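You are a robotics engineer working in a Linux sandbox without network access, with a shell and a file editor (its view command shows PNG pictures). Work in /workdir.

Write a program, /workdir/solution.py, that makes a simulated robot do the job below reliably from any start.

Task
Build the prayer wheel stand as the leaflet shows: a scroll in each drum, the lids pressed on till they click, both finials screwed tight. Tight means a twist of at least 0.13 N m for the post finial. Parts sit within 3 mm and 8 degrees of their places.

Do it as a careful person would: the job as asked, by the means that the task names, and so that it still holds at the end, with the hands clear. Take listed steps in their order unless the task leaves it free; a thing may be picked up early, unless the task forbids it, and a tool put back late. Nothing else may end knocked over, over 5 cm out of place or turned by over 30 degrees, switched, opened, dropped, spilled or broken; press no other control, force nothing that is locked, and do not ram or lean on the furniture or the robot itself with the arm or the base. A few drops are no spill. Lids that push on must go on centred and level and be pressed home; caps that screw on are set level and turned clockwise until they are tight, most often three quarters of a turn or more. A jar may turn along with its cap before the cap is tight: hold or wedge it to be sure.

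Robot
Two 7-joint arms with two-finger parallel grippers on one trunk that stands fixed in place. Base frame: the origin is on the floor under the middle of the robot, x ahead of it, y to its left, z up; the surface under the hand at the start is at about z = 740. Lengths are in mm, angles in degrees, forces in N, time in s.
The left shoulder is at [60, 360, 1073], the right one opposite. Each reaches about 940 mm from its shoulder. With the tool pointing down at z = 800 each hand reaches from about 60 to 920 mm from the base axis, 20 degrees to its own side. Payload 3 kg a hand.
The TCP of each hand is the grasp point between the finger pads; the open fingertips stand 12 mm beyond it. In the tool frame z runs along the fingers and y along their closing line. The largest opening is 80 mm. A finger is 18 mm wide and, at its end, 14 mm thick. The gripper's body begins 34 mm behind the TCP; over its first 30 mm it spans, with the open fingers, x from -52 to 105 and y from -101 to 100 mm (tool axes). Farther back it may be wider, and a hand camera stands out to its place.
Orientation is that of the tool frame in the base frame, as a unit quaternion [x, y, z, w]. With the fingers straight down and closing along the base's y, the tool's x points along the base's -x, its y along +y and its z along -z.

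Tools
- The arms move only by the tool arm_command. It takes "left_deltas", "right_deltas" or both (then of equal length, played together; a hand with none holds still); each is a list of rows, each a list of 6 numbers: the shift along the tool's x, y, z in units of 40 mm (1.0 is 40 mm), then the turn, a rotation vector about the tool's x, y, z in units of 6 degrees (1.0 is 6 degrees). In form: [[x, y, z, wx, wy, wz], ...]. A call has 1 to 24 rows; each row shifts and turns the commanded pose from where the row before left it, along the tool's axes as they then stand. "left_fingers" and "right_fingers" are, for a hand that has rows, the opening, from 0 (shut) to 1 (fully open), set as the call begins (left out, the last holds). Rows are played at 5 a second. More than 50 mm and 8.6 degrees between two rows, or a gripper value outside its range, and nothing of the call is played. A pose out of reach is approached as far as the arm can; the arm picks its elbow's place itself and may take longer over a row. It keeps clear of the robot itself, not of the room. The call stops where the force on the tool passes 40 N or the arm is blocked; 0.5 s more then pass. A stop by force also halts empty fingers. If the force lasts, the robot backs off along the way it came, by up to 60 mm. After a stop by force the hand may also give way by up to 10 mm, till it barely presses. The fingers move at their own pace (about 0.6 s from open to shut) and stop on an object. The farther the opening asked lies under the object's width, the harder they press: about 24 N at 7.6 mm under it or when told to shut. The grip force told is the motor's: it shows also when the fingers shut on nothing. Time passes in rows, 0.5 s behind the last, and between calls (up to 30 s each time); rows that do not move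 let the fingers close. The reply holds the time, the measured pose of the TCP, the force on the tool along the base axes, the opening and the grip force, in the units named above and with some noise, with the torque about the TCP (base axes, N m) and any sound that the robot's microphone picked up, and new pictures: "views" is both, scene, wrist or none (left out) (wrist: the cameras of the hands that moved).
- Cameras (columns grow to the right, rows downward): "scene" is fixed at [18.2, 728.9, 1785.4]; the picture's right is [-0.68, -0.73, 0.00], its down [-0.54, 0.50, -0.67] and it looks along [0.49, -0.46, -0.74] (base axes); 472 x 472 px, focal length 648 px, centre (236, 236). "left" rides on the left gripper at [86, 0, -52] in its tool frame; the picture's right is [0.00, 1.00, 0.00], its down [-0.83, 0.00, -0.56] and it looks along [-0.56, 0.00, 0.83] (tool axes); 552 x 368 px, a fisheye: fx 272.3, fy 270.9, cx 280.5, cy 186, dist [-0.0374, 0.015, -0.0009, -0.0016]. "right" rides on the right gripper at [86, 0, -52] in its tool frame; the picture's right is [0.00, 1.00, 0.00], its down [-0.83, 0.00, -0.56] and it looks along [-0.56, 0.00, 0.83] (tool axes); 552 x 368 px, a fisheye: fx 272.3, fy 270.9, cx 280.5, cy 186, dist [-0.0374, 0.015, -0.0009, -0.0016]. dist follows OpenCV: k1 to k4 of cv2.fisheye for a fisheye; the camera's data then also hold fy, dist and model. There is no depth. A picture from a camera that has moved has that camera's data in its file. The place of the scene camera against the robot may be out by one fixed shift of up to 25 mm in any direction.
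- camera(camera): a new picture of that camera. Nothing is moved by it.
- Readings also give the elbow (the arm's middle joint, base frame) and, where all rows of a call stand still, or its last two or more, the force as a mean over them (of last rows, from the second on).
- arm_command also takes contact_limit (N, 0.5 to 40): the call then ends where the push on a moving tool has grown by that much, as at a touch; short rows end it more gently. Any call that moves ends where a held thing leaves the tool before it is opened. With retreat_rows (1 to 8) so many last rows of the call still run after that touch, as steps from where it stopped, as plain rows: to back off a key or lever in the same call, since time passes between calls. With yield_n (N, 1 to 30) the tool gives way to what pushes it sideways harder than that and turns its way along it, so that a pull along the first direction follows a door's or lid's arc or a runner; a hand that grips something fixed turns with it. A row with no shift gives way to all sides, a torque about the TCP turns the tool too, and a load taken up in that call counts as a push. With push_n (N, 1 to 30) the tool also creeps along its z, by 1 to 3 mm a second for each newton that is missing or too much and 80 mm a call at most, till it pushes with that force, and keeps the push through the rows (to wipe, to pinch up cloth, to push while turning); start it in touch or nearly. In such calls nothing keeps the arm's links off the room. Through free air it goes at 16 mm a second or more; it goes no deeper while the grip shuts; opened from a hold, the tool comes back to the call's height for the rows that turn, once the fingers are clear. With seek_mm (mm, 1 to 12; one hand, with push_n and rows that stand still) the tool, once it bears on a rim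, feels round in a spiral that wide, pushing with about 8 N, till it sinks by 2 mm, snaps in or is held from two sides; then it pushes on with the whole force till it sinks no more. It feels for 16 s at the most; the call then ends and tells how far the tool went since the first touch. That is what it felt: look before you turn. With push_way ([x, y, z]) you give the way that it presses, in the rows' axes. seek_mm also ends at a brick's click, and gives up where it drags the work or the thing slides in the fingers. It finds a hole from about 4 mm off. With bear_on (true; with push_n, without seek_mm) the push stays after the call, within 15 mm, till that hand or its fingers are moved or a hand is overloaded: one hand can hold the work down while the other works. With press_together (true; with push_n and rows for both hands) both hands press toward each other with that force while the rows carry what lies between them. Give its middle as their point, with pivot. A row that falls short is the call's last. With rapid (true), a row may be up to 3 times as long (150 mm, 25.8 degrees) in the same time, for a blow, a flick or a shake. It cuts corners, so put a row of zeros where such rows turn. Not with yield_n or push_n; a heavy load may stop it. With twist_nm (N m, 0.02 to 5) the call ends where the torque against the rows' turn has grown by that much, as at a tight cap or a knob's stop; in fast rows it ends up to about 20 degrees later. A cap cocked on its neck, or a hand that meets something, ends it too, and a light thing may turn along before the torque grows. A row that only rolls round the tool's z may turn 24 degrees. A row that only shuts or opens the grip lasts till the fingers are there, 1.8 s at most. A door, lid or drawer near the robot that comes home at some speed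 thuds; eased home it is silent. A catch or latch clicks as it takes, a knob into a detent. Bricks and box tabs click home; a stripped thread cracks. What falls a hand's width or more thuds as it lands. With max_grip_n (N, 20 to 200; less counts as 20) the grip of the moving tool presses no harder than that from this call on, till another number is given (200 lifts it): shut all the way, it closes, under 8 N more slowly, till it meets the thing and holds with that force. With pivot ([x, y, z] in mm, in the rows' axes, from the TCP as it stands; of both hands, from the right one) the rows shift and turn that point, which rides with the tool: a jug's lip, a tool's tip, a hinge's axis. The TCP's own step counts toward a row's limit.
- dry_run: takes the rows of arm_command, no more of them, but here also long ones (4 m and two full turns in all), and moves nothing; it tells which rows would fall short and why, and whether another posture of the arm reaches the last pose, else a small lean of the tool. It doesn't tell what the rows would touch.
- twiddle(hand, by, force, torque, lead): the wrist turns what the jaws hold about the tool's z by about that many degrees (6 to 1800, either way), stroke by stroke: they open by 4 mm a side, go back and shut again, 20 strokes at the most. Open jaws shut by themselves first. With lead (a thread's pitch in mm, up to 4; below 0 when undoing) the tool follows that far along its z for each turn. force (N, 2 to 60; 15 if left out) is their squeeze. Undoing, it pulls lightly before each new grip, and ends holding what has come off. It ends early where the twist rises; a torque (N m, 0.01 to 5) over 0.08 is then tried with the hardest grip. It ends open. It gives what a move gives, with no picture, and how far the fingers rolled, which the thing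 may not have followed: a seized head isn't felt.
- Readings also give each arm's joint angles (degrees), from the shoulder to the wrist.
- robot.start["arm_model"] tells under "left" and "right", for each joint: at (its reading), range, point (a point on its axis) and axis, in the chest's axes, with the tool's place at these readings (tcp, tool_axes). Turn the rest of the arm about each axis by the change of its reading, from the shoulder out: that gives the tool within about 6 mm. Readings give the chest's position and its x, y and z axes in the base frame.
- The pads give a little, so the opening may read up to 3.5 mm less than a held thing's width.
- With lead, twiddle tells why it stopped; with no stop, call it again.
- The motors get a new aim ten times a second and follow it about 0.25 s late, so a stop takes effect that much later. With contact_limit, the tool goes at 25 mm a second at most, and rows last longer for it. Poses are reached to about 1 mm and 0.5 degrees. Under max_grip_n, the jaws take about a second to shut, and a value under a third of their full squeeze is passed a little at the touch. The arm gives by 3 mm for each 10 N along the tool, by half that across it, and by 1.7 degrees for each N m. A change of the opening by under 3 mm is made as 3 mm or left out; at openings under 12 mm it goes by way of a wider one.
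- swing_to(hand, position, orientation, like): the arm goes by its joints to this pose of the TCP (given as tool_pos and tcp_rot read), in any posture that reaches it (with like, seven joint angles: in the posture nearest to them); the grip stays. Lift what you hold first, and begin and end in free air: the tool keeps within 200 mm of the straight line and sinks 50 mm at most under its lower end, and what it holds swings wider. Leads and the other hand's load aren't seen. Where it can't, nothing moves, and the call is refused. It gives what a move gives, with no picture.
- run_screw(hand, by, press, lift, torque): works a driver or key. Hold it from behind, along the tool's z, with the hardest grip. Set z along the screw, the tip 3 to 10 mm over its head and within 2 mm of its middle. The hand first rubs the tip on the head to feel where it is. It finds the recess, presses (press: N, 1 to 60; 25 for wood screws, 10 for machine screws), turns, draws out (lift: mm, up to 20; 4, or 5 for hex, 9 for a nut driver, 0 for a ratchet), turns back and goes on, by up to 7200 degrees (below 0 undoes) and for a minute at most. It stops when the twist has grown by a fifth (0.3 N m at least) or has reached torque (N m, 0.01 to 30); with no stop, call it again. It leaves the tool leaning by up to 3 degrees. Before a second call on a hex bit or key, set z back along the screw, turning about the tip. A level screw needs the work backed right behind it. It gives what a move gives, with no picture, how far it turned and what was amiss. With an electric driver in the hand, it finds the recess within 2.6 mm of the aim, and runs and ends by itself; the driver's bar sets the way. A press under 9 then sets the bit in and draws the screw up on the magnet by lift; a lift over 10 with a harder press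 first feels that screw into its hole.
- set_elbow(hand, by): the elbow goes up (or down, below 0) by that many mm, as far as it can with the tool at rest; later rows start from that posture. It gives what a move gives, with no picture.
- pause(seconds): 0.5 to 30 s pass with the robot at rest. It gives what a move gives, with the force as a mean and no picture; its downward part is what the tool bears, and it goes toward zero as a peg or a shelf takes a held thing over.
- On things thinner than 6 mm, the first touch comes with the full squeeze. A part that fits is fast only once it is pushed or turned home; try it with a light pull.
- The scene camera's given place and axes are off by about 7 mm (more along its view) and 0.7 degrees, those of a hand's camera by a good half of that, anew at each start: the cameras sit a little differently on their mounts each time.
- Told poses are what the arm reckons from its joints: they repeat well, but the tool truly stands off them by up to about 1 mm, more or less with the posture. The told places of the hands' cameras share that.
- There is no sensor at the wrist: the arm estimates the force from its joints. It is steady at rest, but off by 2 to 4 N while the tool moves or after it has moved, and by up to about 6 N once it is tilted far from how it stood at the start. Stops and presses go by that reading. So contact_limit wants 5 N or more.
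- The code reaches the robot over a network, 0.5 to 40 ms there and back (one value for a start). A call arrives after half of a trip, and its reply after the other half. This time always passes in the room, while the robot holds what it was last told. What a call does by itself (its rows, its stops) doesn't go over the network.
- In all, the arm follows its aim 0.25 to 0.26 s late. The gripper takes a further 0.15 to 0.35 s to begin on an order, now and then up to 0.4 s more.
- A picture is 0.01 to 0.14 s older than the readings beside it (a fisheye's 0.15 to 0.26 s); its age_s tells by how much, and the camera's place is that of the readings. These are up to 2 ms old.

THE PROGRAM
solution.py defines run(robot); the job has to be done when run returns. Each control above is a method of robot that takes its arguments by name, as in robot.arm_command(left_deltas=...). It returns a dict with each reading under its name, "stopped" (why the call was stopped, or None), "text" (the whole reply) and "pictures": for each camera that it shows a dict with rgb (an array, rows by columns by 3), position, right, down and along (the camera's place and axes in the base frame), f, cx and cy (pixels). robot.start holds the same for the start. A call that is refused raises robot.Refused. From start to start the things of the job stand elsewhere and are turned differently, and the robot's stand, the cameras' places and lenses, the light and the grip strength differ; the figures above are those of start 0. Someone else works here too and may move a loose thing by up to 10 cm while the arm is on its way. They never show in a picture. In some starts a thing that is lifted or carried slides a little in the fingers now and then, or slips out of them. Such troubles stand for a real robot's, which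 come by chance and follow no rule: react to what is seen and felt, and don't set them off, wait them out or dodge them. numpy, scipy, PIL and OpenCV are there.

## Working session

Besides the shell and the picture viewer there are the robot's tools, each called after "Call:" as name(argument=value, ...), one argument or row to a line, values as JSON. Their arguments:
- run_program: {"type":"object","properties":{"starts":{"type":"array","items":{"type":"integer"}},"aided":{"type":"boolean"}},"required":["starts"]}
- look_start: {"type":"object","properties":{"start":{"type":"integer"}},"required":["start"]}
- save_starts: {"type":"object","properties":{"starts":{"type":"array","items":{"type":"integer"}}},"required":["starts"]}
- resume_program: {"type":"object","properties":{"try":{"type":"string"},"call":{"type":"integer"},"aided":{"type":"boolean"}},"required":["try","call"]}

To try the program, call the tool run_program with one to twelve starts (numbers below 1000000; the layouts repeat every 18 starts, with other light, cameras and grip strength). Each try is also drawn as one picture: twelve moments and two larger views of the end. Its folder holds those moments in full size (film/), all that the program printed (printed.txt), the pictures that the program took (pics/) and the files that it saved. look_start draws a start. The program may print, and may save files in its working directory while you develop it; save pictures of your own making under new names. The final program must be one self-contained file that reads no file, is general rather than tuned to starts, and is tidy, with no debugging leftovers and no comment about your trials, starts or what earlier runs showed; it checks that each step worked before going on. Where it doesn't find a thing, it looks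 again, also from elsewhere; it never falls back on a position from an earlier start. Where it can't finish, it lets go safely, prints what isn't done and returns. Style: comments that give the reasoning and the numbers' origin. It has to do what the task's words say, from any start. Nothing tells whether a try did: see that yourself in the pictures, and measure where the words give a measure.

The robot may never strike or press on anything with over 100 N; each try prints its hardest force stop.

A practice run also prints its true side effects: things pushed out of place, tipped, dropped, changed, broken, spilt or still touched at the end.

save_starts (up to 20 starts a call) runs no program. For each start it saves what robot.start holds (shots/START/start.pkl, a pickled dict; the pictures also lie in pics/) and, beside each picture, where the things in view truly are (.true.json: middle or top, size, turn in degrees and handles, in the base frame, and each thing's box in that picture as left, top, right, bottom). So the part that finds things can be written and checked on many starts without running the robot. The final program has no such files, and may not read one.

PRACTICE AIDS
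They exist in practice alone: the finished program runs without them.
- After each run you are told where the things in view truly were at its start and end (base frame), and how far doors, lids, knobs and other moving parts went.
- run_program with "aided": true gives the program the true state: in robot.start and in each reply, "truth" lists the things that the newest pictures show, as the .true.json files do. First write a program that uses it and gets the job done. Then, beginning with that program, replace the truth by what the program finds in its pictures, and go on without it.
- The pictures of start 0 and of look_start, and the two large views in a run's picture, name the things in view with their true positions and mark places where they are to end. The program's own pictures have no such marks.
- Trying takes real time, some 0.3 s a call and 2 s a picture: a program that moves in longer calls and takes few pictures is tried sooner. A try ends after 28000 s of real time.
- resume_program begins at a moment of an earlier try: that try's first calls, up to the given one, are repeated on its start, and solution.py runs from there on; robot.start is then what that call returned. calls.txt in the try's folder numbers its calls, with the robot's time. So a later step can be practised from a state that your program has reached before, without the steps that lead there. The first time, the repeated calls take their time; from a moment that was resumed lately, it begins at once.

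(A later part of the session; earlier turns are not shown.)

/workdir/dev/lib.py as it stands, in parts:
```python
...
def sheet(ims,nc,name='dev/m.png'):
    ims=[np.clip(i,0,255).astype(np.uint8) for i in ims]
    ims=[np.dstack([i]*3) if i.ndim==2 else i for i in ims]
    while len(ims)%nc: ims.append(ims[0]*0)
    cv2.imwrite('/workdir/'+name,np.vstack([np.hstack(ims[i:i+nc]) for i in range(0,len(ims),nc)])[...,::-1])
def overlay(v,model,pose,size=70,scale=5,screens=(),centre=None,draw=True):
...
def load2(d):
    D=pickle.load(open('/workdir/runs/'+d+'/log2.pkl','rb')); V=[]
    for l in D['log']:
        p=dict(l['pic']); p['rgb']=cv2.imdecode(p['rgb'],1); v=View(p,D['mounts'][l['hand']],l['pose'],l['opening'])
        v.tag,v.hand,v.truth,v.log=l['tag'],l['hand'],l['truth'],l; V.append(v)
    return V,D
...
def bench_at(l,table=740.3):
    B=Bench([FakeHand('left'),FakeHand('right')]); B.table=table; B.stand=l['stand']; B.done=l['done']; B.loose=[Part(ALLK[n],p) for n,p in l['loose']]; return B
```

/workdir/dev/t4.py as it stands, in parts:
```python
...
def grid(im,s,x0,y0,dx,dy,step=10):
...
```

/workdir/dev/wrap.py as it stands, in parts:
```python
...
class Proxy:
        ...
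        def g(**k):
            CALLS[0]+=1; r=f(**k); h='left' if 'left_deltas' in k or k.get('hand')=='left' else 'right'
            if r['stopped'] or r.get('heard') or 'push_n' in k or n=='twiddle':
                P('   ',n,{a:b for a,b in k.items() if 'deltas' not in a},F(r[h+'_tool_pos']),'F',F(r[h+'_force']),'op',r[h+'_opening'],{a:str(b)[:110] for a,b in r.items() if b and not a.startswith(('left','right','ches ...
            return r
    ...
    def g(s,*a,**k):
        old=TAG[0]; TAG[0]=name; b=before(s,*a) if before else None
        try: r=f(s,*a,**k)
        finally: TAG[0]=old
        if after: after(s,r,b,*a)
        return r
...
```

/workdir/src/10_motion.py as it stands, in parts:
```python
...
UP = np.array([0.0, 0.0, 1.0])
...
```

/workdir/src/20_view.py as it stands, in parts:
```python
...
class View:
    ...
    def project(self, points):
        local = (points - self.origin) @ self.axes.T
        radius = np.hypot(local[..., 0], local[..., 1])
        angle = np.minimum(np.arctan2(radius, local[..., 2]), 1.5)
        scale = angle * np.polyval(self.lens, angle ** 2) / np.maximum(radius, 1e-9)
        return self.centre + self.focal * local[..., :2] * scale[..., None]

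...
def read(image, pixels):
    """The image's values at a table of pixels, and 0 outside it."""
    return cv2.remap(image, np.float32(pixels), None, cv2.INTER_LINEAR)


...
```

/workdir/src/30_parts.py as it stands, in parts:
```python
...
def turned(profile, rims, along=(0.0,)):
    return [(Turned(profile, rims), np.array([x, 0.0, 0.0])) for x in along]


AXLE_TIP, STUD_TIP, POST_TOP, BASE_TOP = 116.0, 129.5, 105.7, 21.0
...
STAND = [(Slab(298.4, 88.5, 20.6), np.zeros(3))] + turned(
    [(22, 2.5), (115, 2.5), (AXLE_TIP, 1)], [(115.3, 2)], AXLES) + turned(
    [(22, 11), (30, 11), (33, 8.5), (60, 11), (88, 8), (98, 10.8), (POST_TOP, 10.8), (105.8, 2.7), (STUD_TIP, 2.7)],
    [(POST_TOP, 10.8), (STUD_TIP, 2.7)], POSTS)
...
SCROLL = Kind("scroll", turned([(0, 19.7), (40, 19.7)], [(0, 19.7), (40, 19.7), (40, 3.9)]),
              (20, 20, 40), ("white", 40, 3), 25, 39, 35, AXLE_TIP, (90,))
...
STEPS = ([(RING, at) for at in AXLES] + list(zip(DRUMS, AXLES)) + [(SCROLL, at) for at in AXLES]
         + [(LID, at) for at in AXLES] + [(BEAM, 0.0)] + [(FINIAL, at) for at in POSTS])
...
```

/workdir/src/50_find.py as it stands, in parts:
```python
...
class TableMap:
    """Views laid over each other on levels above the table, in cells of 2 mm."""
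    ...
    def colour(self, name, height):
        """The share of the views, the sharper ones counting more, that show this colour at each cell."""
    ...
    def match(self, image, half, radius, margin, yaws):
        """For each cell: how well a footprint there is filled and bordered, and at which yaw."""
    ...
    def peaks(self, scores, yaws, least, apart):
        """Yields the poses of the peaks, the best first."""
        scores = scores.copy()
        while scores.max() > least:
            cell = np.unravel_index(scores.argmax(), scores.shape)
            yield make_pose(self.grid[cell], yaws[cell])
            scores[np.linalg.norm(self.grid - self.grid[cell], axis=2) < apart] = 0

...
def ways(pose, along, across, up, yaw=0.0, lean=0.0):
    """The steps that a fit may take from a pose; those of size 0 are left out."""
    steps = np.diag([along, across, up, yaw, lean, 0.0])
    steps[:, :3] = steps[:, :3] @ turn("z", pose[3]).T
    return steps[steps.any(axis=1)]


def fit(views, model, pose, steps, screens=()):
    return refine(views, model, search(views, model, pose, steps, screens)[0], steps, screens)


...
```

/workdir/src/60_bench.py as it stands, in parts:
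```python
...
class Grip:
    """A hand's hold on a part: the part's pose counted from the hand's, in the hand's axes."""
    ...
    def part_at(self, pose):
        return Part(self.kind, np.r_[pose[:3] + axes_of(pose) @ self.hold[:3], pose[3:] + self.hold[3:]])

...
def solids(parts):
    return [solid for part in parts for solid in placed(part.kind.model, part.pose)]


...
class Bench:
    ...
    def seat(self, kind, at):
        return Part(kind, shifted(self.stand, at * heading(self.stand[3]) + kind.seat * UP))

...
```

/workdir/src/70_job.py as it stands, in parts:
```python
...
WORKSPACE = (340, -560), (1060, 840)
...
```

```bash
cd /workdir && cut -c1-260 runs/021_start0/printed.txt | head -230
```

```text
#38   survey: table 740.34 stand [699.8 150.4 740.0 -90.0] leaf [903.2 216.3 1.0 0.1] missing [] mounts ['[4.72 -1.14 -0.44 0.10 -0.22 -0.20]', '[4.44 -0.00 0.95 -0.29 -0.10 0.13]']
#38   take ring [625.9 -76.8 740.2 0.0 0.0] left [-80 0]  t 68
#41     measure pic 18 ok share 1.00 cov 1.00 d [1.4 -1.7 -2.9 0.0] true-est [-0.3 1.4 2.2]
#44     taken op 20.7 miss [0.1 -0.3 1.5 -0.0] j [39 56 -2 82 2 43 -43]
#45     hold [-2.3 -0.0 -12.3 0.0 0.0 0.0] change [-2.0 -0.0 2.7 0.0 0.0 0.0]
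         (watch_grip share 0.97 d[0.1 0.3 -0.3 0.0 -1.3] pic 20)
#48     held true-est [0.4 0.5 -0.4] 
         (locate_stand share 0.69 d[0.5 0.1 -0.2 0.1 0.0] pic 20)
#48     stand [700.29 150.45 739.80 -89.90] change [0.5 0.1 -0.2 0.1] [[700.0, 150.0, 805.0]]
         (watch_grip share 0.97 d[0.0 0.2 -0.0 0.0 -1.1] pic 21)
#51     held true-est [0.5 -0.4 0.1] 
         (locate_stand share 0.67 d[-0.3 -0.0 0.2 -0.1 0.0] pic 21)
#51     stand [700.01 150.45 740.01 -90.04] change [-0.3 -0.0 0.2 -0.1] [[700.0, 150.0, 805.0]]
#53     threaded: off seat [-0.0 0.1 53.7 0.0] F [-0.6, 1.1, 1.3]
         (locate_stand share 0.74 d[0.1 -0.1 -0.1 -0.1 0.0] pic 22)
#57     stand [700.08 150.39 739.89 -90.09] change [0.1 -0.1 -0.1 -0.1] [[700.0, 150.0, 805.0]]
#57     measure pic 22 ok share 0.94 cov 0.81 d [-0.3 1.3 0.8 0.0] true-est [0.1 -1.7 -1.2]
#57     seated
Mounted the ring.
#57   take ring [623.4 -29.0 739.7 0.0 0.0] left [-90 0]  t 109
#60     measure pic 23 ok share 1.00 cov 1.00 d [0.6 -1.6 -1.8 0.0] true-est [-0.1 1.6 1.6]
#63     taken op 21.1 miss [0.2 0.2 1.0 0.0] j [36 50 -1 91 1 38 -56]
#64     hold [-1.4 0.4 -12.3 0.0 0.0 0.0] change [-1.5 0.4 2.2 0.0 0.0 0.0]
         (watch_grip share 0.95 d[-0.4 0.2 0.1 0.0 -1.2] pic 25)
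#67     held true-est [-0.3 -0.7 0.1] 
         (locate_stand share 0.78 d[-0.1 -0.1 -0.4 0.0 0.0] pic 25)
#67     stand [700.01 150.34 739.53 -90.06] change [-0.1 -0.1 -0.4 0.0] [[700.0, 150.0, 805.0]]
         (watch_grip share 0.97 d[-0.1 0.2 -0.2 0.0 -1.2] pic 26)
#70     held true-est [-0.1 0.1 -0.3] 
         (locate_stand share 0.74 d[0.2 -0.1 0.0 -0.0 0.0] pic 26)
#70     stand [700.18 150.24 739.58 -90.10] change [0.2 -0.1 0.0 -0.0] [[700.0, 150.0, 805.0]]
#72     threaded: off seat [0.4 -0.3 54.0 -0.2] F [1.2, 0.2, 1.8]
         (locate_stand share 0.80 d[-0.0 -0.1 0.3 0.1 0.0] pic 27)
#76     stand [700.16 150.12 739.92 -90.04] change [-0.0 -0.1 0.3 0.1] [[700.0, 150.0, 805.0]]
#76     measure pic 27 ok share 0.98 cov 0.90 d [-0.2 1.3 1.5 0.0] true-est [0.1 -1.4 -2.0]
#76     seated
Mounted the ring.
#76   take ring [709.1 -242.6 739.8 0.0 0.0] right [50 0]  t 37
#80     measure pic 28 ok share 0.98 cov 1.00 d [1.4 1.6 -2.1 0.0] true-est [-0.5 -2.0 1.7]
#82       arm_command {'contact_limit': 7} [710.4 -241.4 752.4] F [1.6 0.6 2.6] op 35.5 {'stopped': 'stopped in row 9 (right hand): the force on the tool changed by as much as was asked; the commanded pose now l'}
#83     taken op 20.7 miss [-0.2 -0.3 1.1 0.2] j [16 47 -6 98 7 35 -44]
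#84     hold [-1.4 0.3 -12.3 0.0 0.0 0.0] change [-1.7 0.3 2.3 0.0 0.0 0.0]
         (watch_grip share 0.92 d[-0.2 0.0 0.0 0.0 0.2] pic 30)
#87     held true-est [0.4 0.2 -0.6] 
         (locate_stand share 0.64 d[-0.3 0.1 0.1 -0.1 0.0] pic 30)
#87     stand [699.85 150.18 739.97 -90.11] change [-0.3 0.1 0.1 -0.1] [[700.0, 150.0, 805.0]]
         (watch_grip share 0.89 d[0.1 0.1 0.0 0.0 0.4] pic 31)
#90     held true-est [0.5 0.1 0.1] 
         (locate_stand share 0.63 d[-0.1 -0.2 0.2 0.0 0.0] pic 31)
#90     stand [699.76 150.01 740.22 -90.07] change [-0.1 -0.2 0.2 0.0] [[700.0, 150.0, 805.0]]
#93     threaded: off seat [-0.3 -0.7 54.7 180.2] F [1.3, 0.3, 2.5]
         (locate_stand share 0.73 d[-0.1 -0.2 0.9 -0.0 0.0] pic 32)
#97     stand [699.66 149.77 741.17 -90.09] change [-0.1 -0.2 0.9 -0.0] [[700.0, 150.0, 805.0]]
#97     measure pic 32 ok share 0.96 cov 0.94 d [-0.3 1.1 -4.0 0.0] true-est [0.7 -1.8 2.4]
         (locate_stand share 0.66 d[0.1 0.5 -1.3 0.1 0.0] pic 33)
#99     stand [699.81 150.29 739.91 -89.99] change [0.1 0.5 -1.3 0.1] [[700.0, 150.0, 805.0]]
#99     measure pic 33 ok share 1.00 cov 0.91 d [-0.8 -1.4 1.0 0.0] true-est [1.0 0.1 -1.4]
#99     seated
Mounted the ring.
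#99   take blue drum [708.9 390.0 739.7 0.0 0.0] left [-35 0]  t 140
#103    measure pic 34 ok share 0.87 cov 1.00 d [0.2 -0.4 -0.5 0.0] true-est [-0.1 0.4 0.8]
#106    taken op 53.4 miss [-0.3 -0.5 0.2 0.2] j [8 42 -11 103 12 36 -45]
#107    hold [0.2 0.3 -44.4 0.0 0.1 -0.1] change [0.1 0.3 0.9 0.0 0.0 0.0]
         (watch_grip share 0.82 d[-0.3 -0.1 -0.3 0.0 0.1] pic 36)
#111    held true-est [-0.8 0.3 -0.0] 
         (locate_stand share 0.63 d[0.5 -0.2 -0.7 -0.0 0.0] pic 36)
#111    stand [700.32 150.08 739.19 -90.00] change [0.5 -0.2 -0.7 -0.0] [[700.0, 150.0, 805.0]]
         (watch_grip share 0.86 d[-0.2 -0.1 -0.4 0.0 0.1] pic 37)
#114    held true-est [-0.8 -0.2 -0.5] 
         (locate_stand share 0.58 d[0.0 -0.1 -0.0 -0.0 0.0] pic 37)
#114    stand [700.36 149.95 739.18 -90.03] change [0.0 -0.1 -0.0 -0.0] [[700.0, 150.0, 805.0]]
#116    threaded: off seat [0.8 0.6 12.1 -0.1] F [1.2, 0.2, -1.0]
         (locate_stand share 0.75 d[-0.1 -0.3 0.8 -0.1 0.0] pic 38)
#120    stand [700.26 149.68 739.99 -90.10] change [-0.1 -0.3 0.8 -0.1] [[700.0, 150.0, 805.0]]
#120    measure pic 38 ok share 0.84 cov 0.92 d [0.4 0.8 -0.5 0.0] true-est [0.2 0.5 0.5]
#120    seated
Mounted the blue drum.
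#120  take red drum [597.4 441.6 739.7 0.0 0.0] left [-30 0]  t 208
#122    measure pic 39 ok share 0.82 cov 1.00 d [0.7 -0.3 -0.2 0.0] true-est [-0.0 -0.4 0.5]
#125    taken op 53.0 miss [0.4 0.2 -0.2 -0.3] j [6 30 -13 127 16 25 -50]
#126    hold [-0.2 0.7 -44.3 0.0 -0.1 -0.0] change [0.1 0.7 0.5 0.0 0.0 0.0]
         (watch_grip share 0.83 d[-0.5 -0.1 -0.4 0.0 0.2] pic 41)
#129    held true-est [-0.6 0.5 -0.3] 
         (locate_stand share 0.74 d[0.8 -0.3 -2.2 -0.5 0.0] pic 41)
#129    stand [701.09 149.43 737.78 -90.56] change [0.8 -0.3 -2.2 -0.5] [[700.0, 150.0, 805.0]]
         (watch_grip share 0.83 d[-0.5 -0.1 -0.1 0.0 0.1] pic 42)
#132    held true-est [-0.5 -0.2 -0.2] 
         (locate_stand share 0.61 d[-0.6 0.6 -0.1 0.4 0.0] pic 42)
#132    stand [700.52 150.01 737.69 -90.20] change [-0.6 0.6 -0.1 0.4] [[700.0, 150.0, 805.0]]
#134    threaded: off seat [0.7 0.7 11.5 -0.3] F [0.0, 1.3, -0.5]
         (locate_stand share 0.81 d[-0.4 -0.2 2.0 0.2 0.0] pic 43)
#138    stand [700.15 149.80 739.69 -90.04] change [-0.4 -0.2 2.0 0.2] [[700.0, 150.0, 805.0]]
#138    measure pic 43 ok share 0.80 cov 0.92 d [0.1 1.0 -0.4 0.0] true-est [-0.3 0.2 0.7]
#138    seated
Mounted the red drum.
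#138  take green drum [697.1 509.7 740.0 0.0 0.0] left [-25 0]  t 235
#140    measure pic 44 ok share 0.83 cov 0.99 d [0.5 -0.0 -0.2 0.0] true-est [-0.5 -0.7 0.2]
#143    taken op 53.0 miss [-0.2 0.3 0.5 0.0] j [2 44 -16 101 18 38 -50]
#144    hold [0.6 0.1 -45.7 0.0 -0.0 -0.4] change [0.3 0.1 -0.2 0.0 0.0 0.0]
         (watch_grip share 0.92 d[-0.1 -0.1 0.3 0.0 0.1] pic 46)
#148    held true-est [-0.8 0.4 0.8] 
         (locate_stand share 0.72 d[0.4 0.5 -0.1 -0.1 0.0] pic 46)
#148    stand [700.54 150.25 739.55 -90.14] change [0.4 0.5 -0.1 -0.1] [[700.0, 150.0, 805.0]]
         (watch_grip share 0.81 d[-0.2 0.0 0.6 0.0 -0.0] pic 47)
#151    held true-est [-0.5 0.3 0.4] 
         (locate_stand share 0.66 d[-0.2 0.1 0.0 0.1 0.0] pic 47)
#151    stand [700.30 150.34 739.57 -90.04] change [-0.2 0.1 0.0 0.1] [[700.0, 150.0, 805.0]]
#153    threaded: off seat [0.0 -0.5 15.5 -0.3] F [-0.5, 1.4, 0.6]
         (locate_stand share 0.69 d[0.2 0.1 0.4 -0.0 0.0] pic 48)
#157    stand [700.47 150.39 739.98 -90.08] change [0.2 0.1 0.4 -0.0] [[700.0, 150.0, 805.0]]
#157    measure pic 48 ok share 0.75 cov 0.92 d [-0.3 0.1 -0.6 0.0] true-est [-0.1 -0.5 0.6]
#157    seated
Mounted the green drum.
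#157  take scroll [510.4 401.7 740.1 0.0 0.0] left [-35 0]  t 265
#159    measure pic 49 ok share 0.87 cov 1.00 d [0.6 -0.5 -0.4 0.0] true-est [-0.0 -0.3 0.3]
#162    taken op 38.2 miss [0.5 -0.1 -0.4 -0.2] j [9 22 -11 144 16 15 -52]
#163    hold [-0.5 0.4 -36.3 0.0 0.1 0.0] change [-0.1 0.4 0.3 0.0 0.0 0.0]
         (watch_grip share 0.79 d[-0.1 0.3 -0.1 0.0 -0.5] pic 51)
#166    held true-est [0.0 -0.2 0.6] 
         (locate_stand share 0.60 d[0.0 0.0 -0.5 0.2 0.0] pic 51)
#166    stand [700.51 150.41 739.47 -89.89] change [0.0 0.0 -0.5 0.2] [[700.0, 150.0, 805.0]]
         (watch_grip share 0.80 d[-0.3 0.2 0.2 0.0 -0.4] pic 52)
#169    held true-est [-0.0 0.3 0.4] 
         (locate_stand share 0.61 d[-0.3 -0.0 0.3 -0.1 0.0] pic 52)
#169    stand [700.20 150.39 739.73 -90.03] change [-0.3 -0.0 0.3 -0.1] [[700.0, 150.0, 805.0]]
#171    threaded: off seat [0.3 0.1 23.1 0.2] F [-1.4, 0.1, -0.6]
         (locate_stand share 0.76 d[0.2 0.0 0.3 -0.0 0.0] pic 53)
#175    stand [700.39 150.41 740.03 -90.05] change [0.2 0.0 0.3 -0.0] [[700.0, 150.0, 805.0]]
#175    measure pic 53 ok share 1.00 cov 0.91 d [0.1 1.0 0.5 0.0] true-est [-0.5 -0.4 -0.5]
#175    seated
Mounted the scroll.
#175  take scroll [817.1 416.4 739.6 0.0 0.0] left [-35 0]  t 292
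#178    measure pic 54 ok share 0.91 cov 1.00 d [0.6 0.1 0.1 0.0] true-est [0.3 -0.5 0.3]
#181    taken op 39.4 miss [0.9 0.3 0.1 -0.0] j [5 63 -14 65 15 54 -46]
#182    hold [-0.5 0.2 -36.8 0.0 0.1 -0.2] change [0.0 0.2 0.4 0.0 0.0 0.0]
         (watch_grip share 0.62 d[0.4 -1.4 -0.2 0.0 2.2] pic 56)
#185    held true-est [-0.5 -0.5 -0.2] 
         (locate_stand share 0.55 d[1.6 -0.7 -3.2 -0.1 0.0] pic 56)
#185    stand [701.96 149.71 736.88 -90.18] change [1.6 -0.7 -3.2 -0.1] [[700.0, 150.0, 805.0]]
         (watch_grip share 0.65 d[-0.1 -1.2 -0.4 0.0 1.9] pic 57)
#188    held true-est [-0.3 -0.7 0.3] 
         (locate_stand share 0.56 d[-1.2 0.4 1.6 0.1 0.0] pic 57)
#188    stand [700.76 150.14 738.46 -90.12] change [-1.2 0.4 1.6 0.1] [[700.0, 150.0, 805.0]]
#190      arm_command {'contact_limit': 7} [700.9 149.8 833.2] F [0.2 0.7 0.7] op 39.4 {'stopped': 'stopped in row 13 (left hand): the force on the tool changed by as much as was asked; the commanded pose now l'}
#190    threaded: off seat [0.4 0.2 23.0 -0.2] F [0.2, 0.7, 0.7]
         (locate_stand share 0.74 d[-0.3 -0.4 1.2 0.1 0.0] pic 58)
#194    stand [700.48 149.75 739.70 -90.04] change [-0.3 -0.4 1.2 0.1] [[700.0, 150.0, 805.0]]
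#194    measure pic 58 ok share 0.94 cov 0.92 d [-1.6 1.2 0.6 0.0] true-est [0.1 -0.9 -0.3]
#194    seated
Mounted the scroll.
#194  take scroll [544.6 517.2 739.8 0.0 0.0] left [-20 0]  t 320
#199    measure pic 59 ok share 0.88 cov 1.00 d [0.5 -0.3 -0.2 0.0] true-est [-0.1 -0.9 0.4]
#202    taken op 39.4 miss [0.1 0.0 0.6 -0.0] j [3 28 -17 133 23 21 -54]
#203    hold [-0.2 0.2 -37.4 0.0 -0.2 -0.2] change [0.0 0.2 0.2 0.0 0.0 0.0]
         (watch_grip share 0.56 d[-0.1 -2.4 0.0 0.0 3.7] pic 61)
#206    held true-est [0.2 1.2 0.2] SLID [2.4 -0.1 0.0 0.0 3.7 0.0]
         (locate_stand share 0.70 d[1.9 -0.1 -1.0 -0.6 0.0] pic 61)
#206    stand [702.38 149.62 738.72 -90.65] change [1.9 -0.1 -1.0 -0.6] [[700.0, 150.0, 805.0]]
         (watch_grip share 0.63 d[0.3 1.2 -0.5 0.0 -1.9] pic 62)
#209    held true-est [-0.8 0.3 0.1] 
         (locate_stand share 0.65 d[-1.5 0.5 0.4 0.8 0.0] pic 62)
#209    stand [700.89 150.09 739.09 -89.90] change [-1.5 0.5 0.4 0.8] [[700.0, 150.0, 805.0]]
#211    threaded: off seat [0.5 -0.4 23.1 -0.0] F [-1.0, 0.4, 1.8]
         (locate_stand share 0.70 d[-0.4 0.0 0.7 -0.1 0.0] pic 63)
#215    stand [700.52 150.11 739.76 -89.99] change [-0.4 0.0 0.7 -0.1] [[700.0, 150.0, 805.0]]
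#215    measure pic 63 ok share 1.00 cov 0.91 d [0.6 1.9 0.4 0.0] true-est [-0.1 -1.0 -0.2]
#215    seated
Mounted the scroll.
#215  take lid [625.0 -162.1 740.2 0.0 0.0] left [-85 0]  t 352
#216      arm_command {'left_fingers': 0.4} [671.2 -45.2 880.3] F [1.0 -1.0 0.1] op 32.0 {'stopped': 'stopped in row 5 (left hand): the force on the tool passed its limit at 54 N (the readings are from after the ', 'stops so far': '1, the hardest at 54 N'}
Trouble with the lid: the left hand was stopped: stopped in row 5 (left hand): the force on the tool passed its limit at 54 N (the readings are from after the stop); the commanded pose is now the measured one.
Trouble with the lid: the base is not seen.
Trouble with the lid: the base is not seen.
Trouble with the lid: the base is not seen.
Trouble with the lid: the base is not seen.
Not mounted: lid, lid, lid, beam, finial, finial.
#377  real 528 s; pics 136
```

View /workdir/runs/021_start0/film.png

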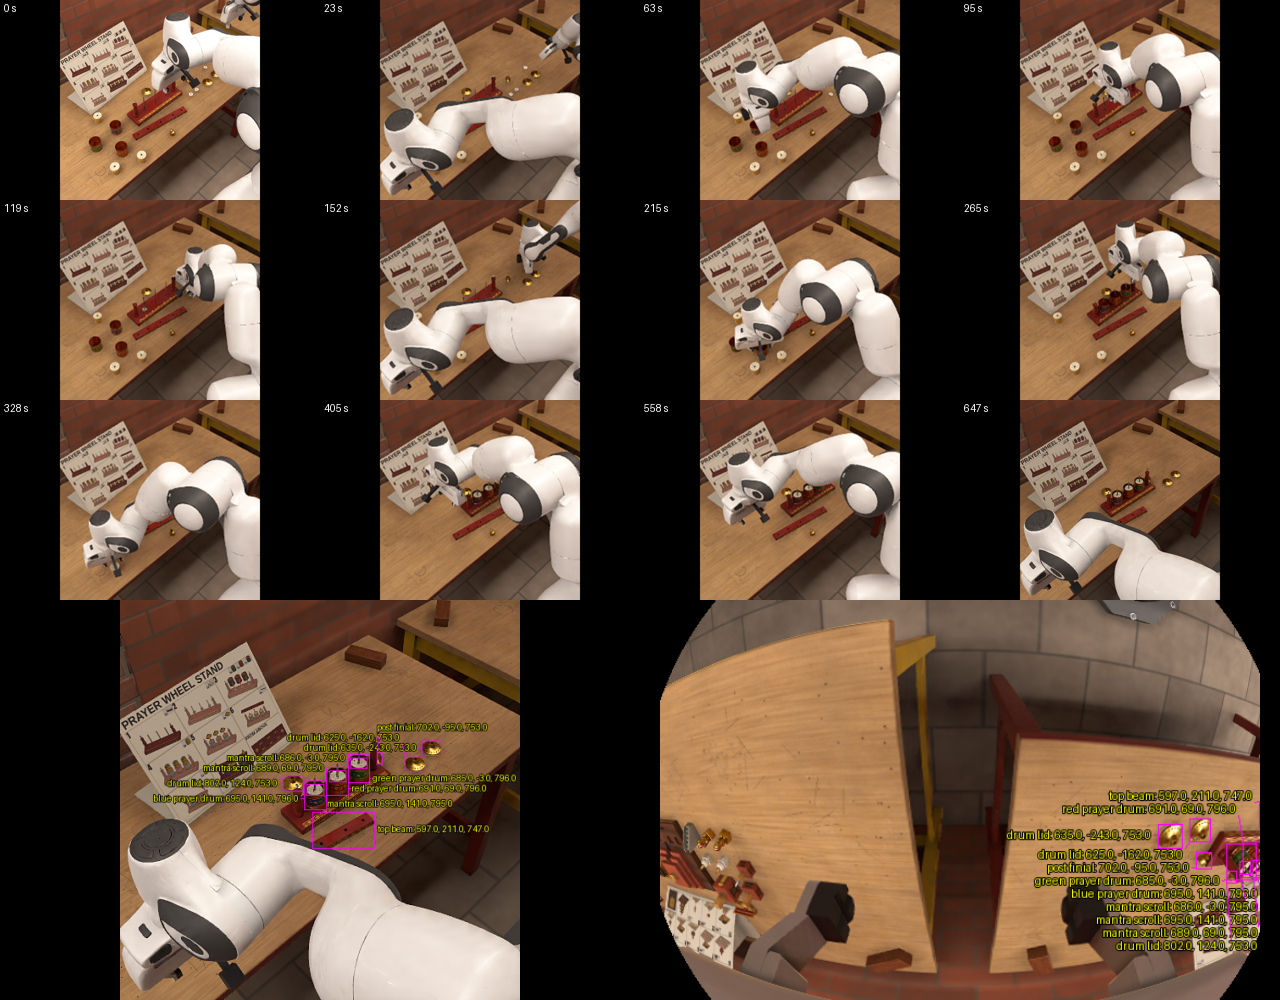

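```bash
cd /workdir && cat > dev/t22.py <<'E'
exec(open('/workdir/dev/lib.py').read())
V,D=load2('021_start0')
S=[v for v in V if v.tag=='survey']
print(len(V),len(S),[v.log['call'] for v in S[::18]])
views=S[18:36]; B=bench_at(views[0].log); 
M=TableMap(views,740.3,*WORKSPACE)
lac=M.colour('lacquer',BASE_TOP)[0]; nw=1-M.colour('wood',BASE_TOP)[0]; cop=M.colour('copper',BASE_TOP)[0]
ims=[]
for im in (lac,nw*M.seen,np.clip(lac+cop,0,1)):
    sc,y=M.match(np.float32(im),(148,43),0,4,range(-180,0,5))
    print([(p[:4].round(),sc[tuple(np.int32((p[:2]-M.grid[0,0,:2])/2))].round(2)) for p in islice(M.peaks(sc,y,0.15,100),4)])
    ims.append(im[::-1,::-1]*255)
sheet(ims,1)
ims=[overlay(V[i],SCROLL.model,Grip(None,SCROLL,V[i].log['hold'],0).part_at(V[i].pose).pose,size=100,scale=2) for i in (51,56,57,61)]
sheet(ims,4,'dev/m2.png')
E
python3 dev/t22.py
```

```text
136 90 [3, 221, 263, 301, 340]
[(array([956., 138., 740., -85.]), np.float32(0.37)), (array([690.,  70., 740., -95.]), np.float32(0.36)), (array([590., 208., 740., -90.]), np.float32(0.35)), (array([ 568., -558.,  740.,  -10.]), np.float32(0.34))]
[(array([ 720., -556.,  740., -180.]), np.float32(0.6)), (array([930., 148., 740., -80.]), np.float32(0.54)), (array([ 620., -554.,  740., -180.]), np.float32(0.5)), (array([916., 284., 740., -80.]), np.float32(0.49))]
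[(array([702.,  64., 740., -95.]), np.float32(0.51)), (array([ 602., -554.,  740., -180.]), np.float32(0.39)), (array([704., 164., 740., -90.]), np.float32(0.37)), (array([956., 138., 740., -85.]), np.float32(0.37))]
```

View /workdir/dev/m.png

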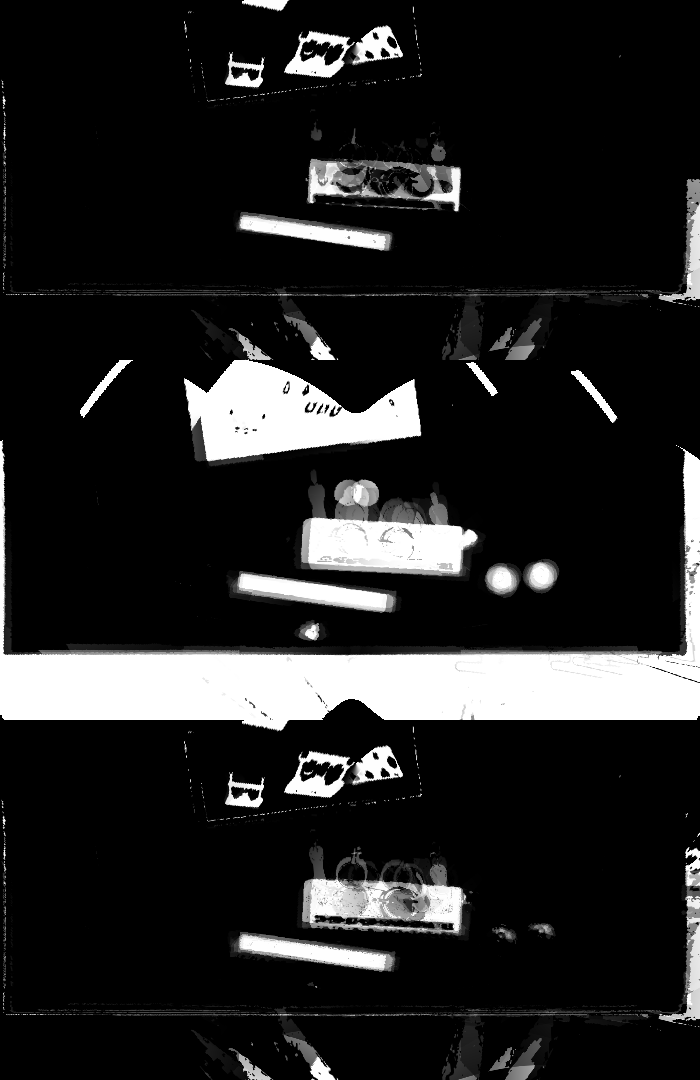

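View /workdir/dev/m2.png

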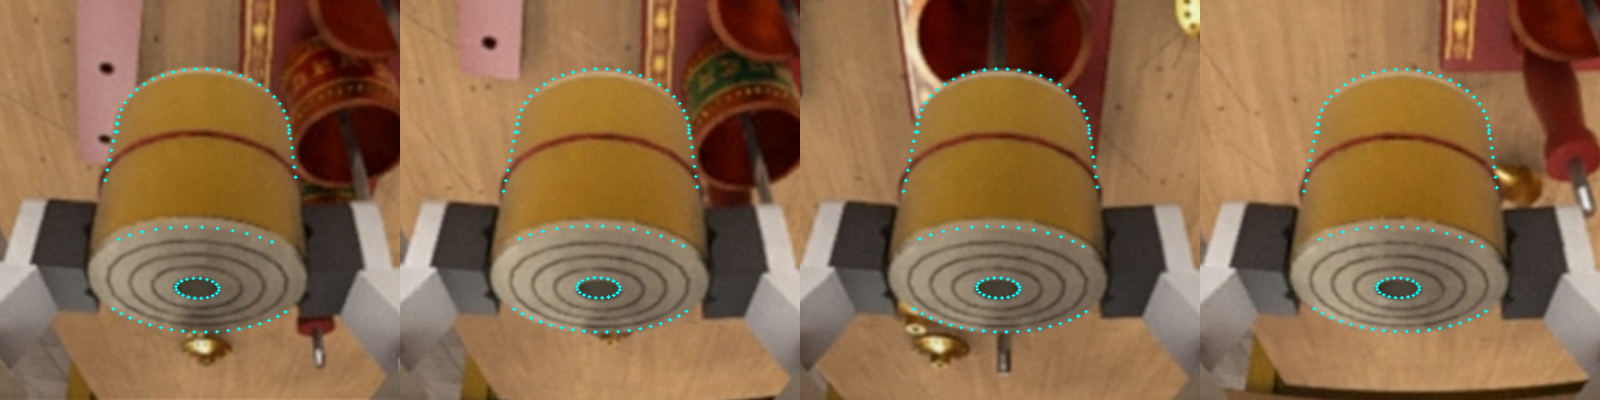

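```bash
cd /workdir && cat > dev/t23.py <<'E'
exec(open('/workdir/dev/lib.py').read())
V,D=load2('021_start0')
def part(i,kind): return Grip(None,kind,V[i].log['hold'],0).part_at(V[i].pose).pose
# brightness profile along the scroll's camera-facing side
for i in (51,56,61):
    v=V[i]; p=part(i,SCROLL); d=v.origin-p[:3]; d[2]=0; d/=np.linalg.norm(d)
    hs=np.arange(-3,44,0.25); pts=p[:3]+19.6*d+hs[:,None]*UP
    c=read(v.smooth,v.project(pts)[None])[0]; g=np.linalg.norm(np.gradient(c,axis=0),axis=1)
    print(i,[(hs[k],round(float(g[k]),1)) for k in range(1,len(hs)-1) if g[k]>g[k-1] and g[k]>=g[k+1] and g[k]>1.5])
for rims in ([(0, 19.7), (40, 19.7), (40, 3.9)],[(1.3,19.7),(38.7,19.7),(40,19.7),(40,3.9)],[(1.3,19.7),(38.7,19.7),(40,3.9)],[(1.3,19.7),(19.3,19.7),(20.7,19.7),(38.7,19.7),(40,3.9)]):
    m=turned([(0,19.6),(40,19.6)],rims); out=[]
    for i in (51,52,56,57,61,62):
        v=V[i]; g=Grip(None,SCROLL,V[i-(i in(52,57,62))].log['hold'],0); p=g.part_at(v.pose).pose; sw=g.part_at(v.pose+[0,0,0,0,3,0]).pose-p
        q,s=fit([v],m,p,np.vstack([ways(p,0,.5,12),sw])); out.append(f'{s:.2f} z{q[2]-p[2]:.1f} l{q[4]-p[4]:.1f}')
    print(out)
# stand: z free against z fixed
for zf in (1,0):
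  E=[]
  for v in V[:64]:
    if v.tag in('thread','seated'):
        B=bench_at(v.log); p=np.array([700.3,150.3,740.2,-90.2,0,0])
        held=[]
        if v.log['hold'] is not None:
            held=[Grip(None,STEPS[B.done][0],v.log['hold'],0).part_at(v.pose)]
        extra=[B.seat(*STEPS[B.done])] if v.tag=='seated' else []
        q,s=fit([v],STAND,p,ways(p,4,4,zf,4/3),solids(B.mounted+B.loose+held+extra)); E.append(np.r_[q[:4]-[700,150,740,-90],s])
  E=np.array(E); print(zf,E.mean(0),E.std(0),np.abs(E).max(0),E[:,4].min())
E
python3 dev/t23.py
```

```text
51 [(np.float64(-1.0), 10.1), (np.float64(1.25), 10.0), (np.float64(18.25), 16.5), (np.float64(19.75), 17.2), (np.float64(21.75), 1.8), (np.float64(37.75), 18.6), (np.float64(39.75), 4.5), (np.float64(41.75), 12.6), (np.float64(42.75), 10.8)]
56 [(np.float64(-2.25), 1.8), (np.float64(0.25), 9.7), (np.float64(2.25), 10.1), (np.float64(19.25), 16.7), (np.float64(20.75), 17.4), (np.float64(38.75), 18.4), (np.float64(40.5), 7.2), (np.float64(42.75), 13.2)]
61 [(np.float64(0.25), 7.5), (np.float64(2.25), 10.5), (np.float64(6.25), 1.7), (np.float64(19.25), 15.4), (np.float64(20.75), 19.3), (np.float64(30.5), 1.5), (np.float64(38.5), 19.8), (np.float64(40.5), 5.4), (np.float64(42.75), 9.9), (np.float64(43.5), 8.5)]
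['0.76 z-0.1 l-0.5', '0.79 z0.2 l-0.4', '0.60 z-0.2 l2.2', '0.74 z0.2 l0.2', '0.64 z-0.0 l3.6', '0.62 z-0.6 l1.8']
['0.61 z-0.2 l0.9', '0.65 z0.0 l0.5', '0.73 z0.4 l0.9', '0.64 z0.1 l0.3', '0.73 z0.2 l1.1', '0.61 z0.2 l-0.1']
['0.73 z-0.2 l0.8', '0.65 z-0.6 l-1.3', '0.81 z0.5 l1.2', '0.81 z-0.1 l-0.6', '0.84 z0.4 l1.3', '0.76 z-0.2 l-1.1']
['0.79 z-0.9 l-1.4', '0.80 z-0.5 l-1.2', '0.84 z0.3 l0.5', '0.80 z-0.2 l-0.8', '0.82 z0.2 l1.1', '0.79 z-0.1 l-1.3']
1 [ 0.43  0.11 -0.67 -0.09  0.7 ] [0.59 0.42 1.11 0.16 0.06] [2.39 1.46 2.98 0.65 0.82] 0.5454545454545454
0 [ 0.18  0.35  0.2  -0.02  0.68] [0.3  0.26 0.   0.09 0.07] [0.89 0.91 0.2  0.26 0.78] 0.5308056872037915
```

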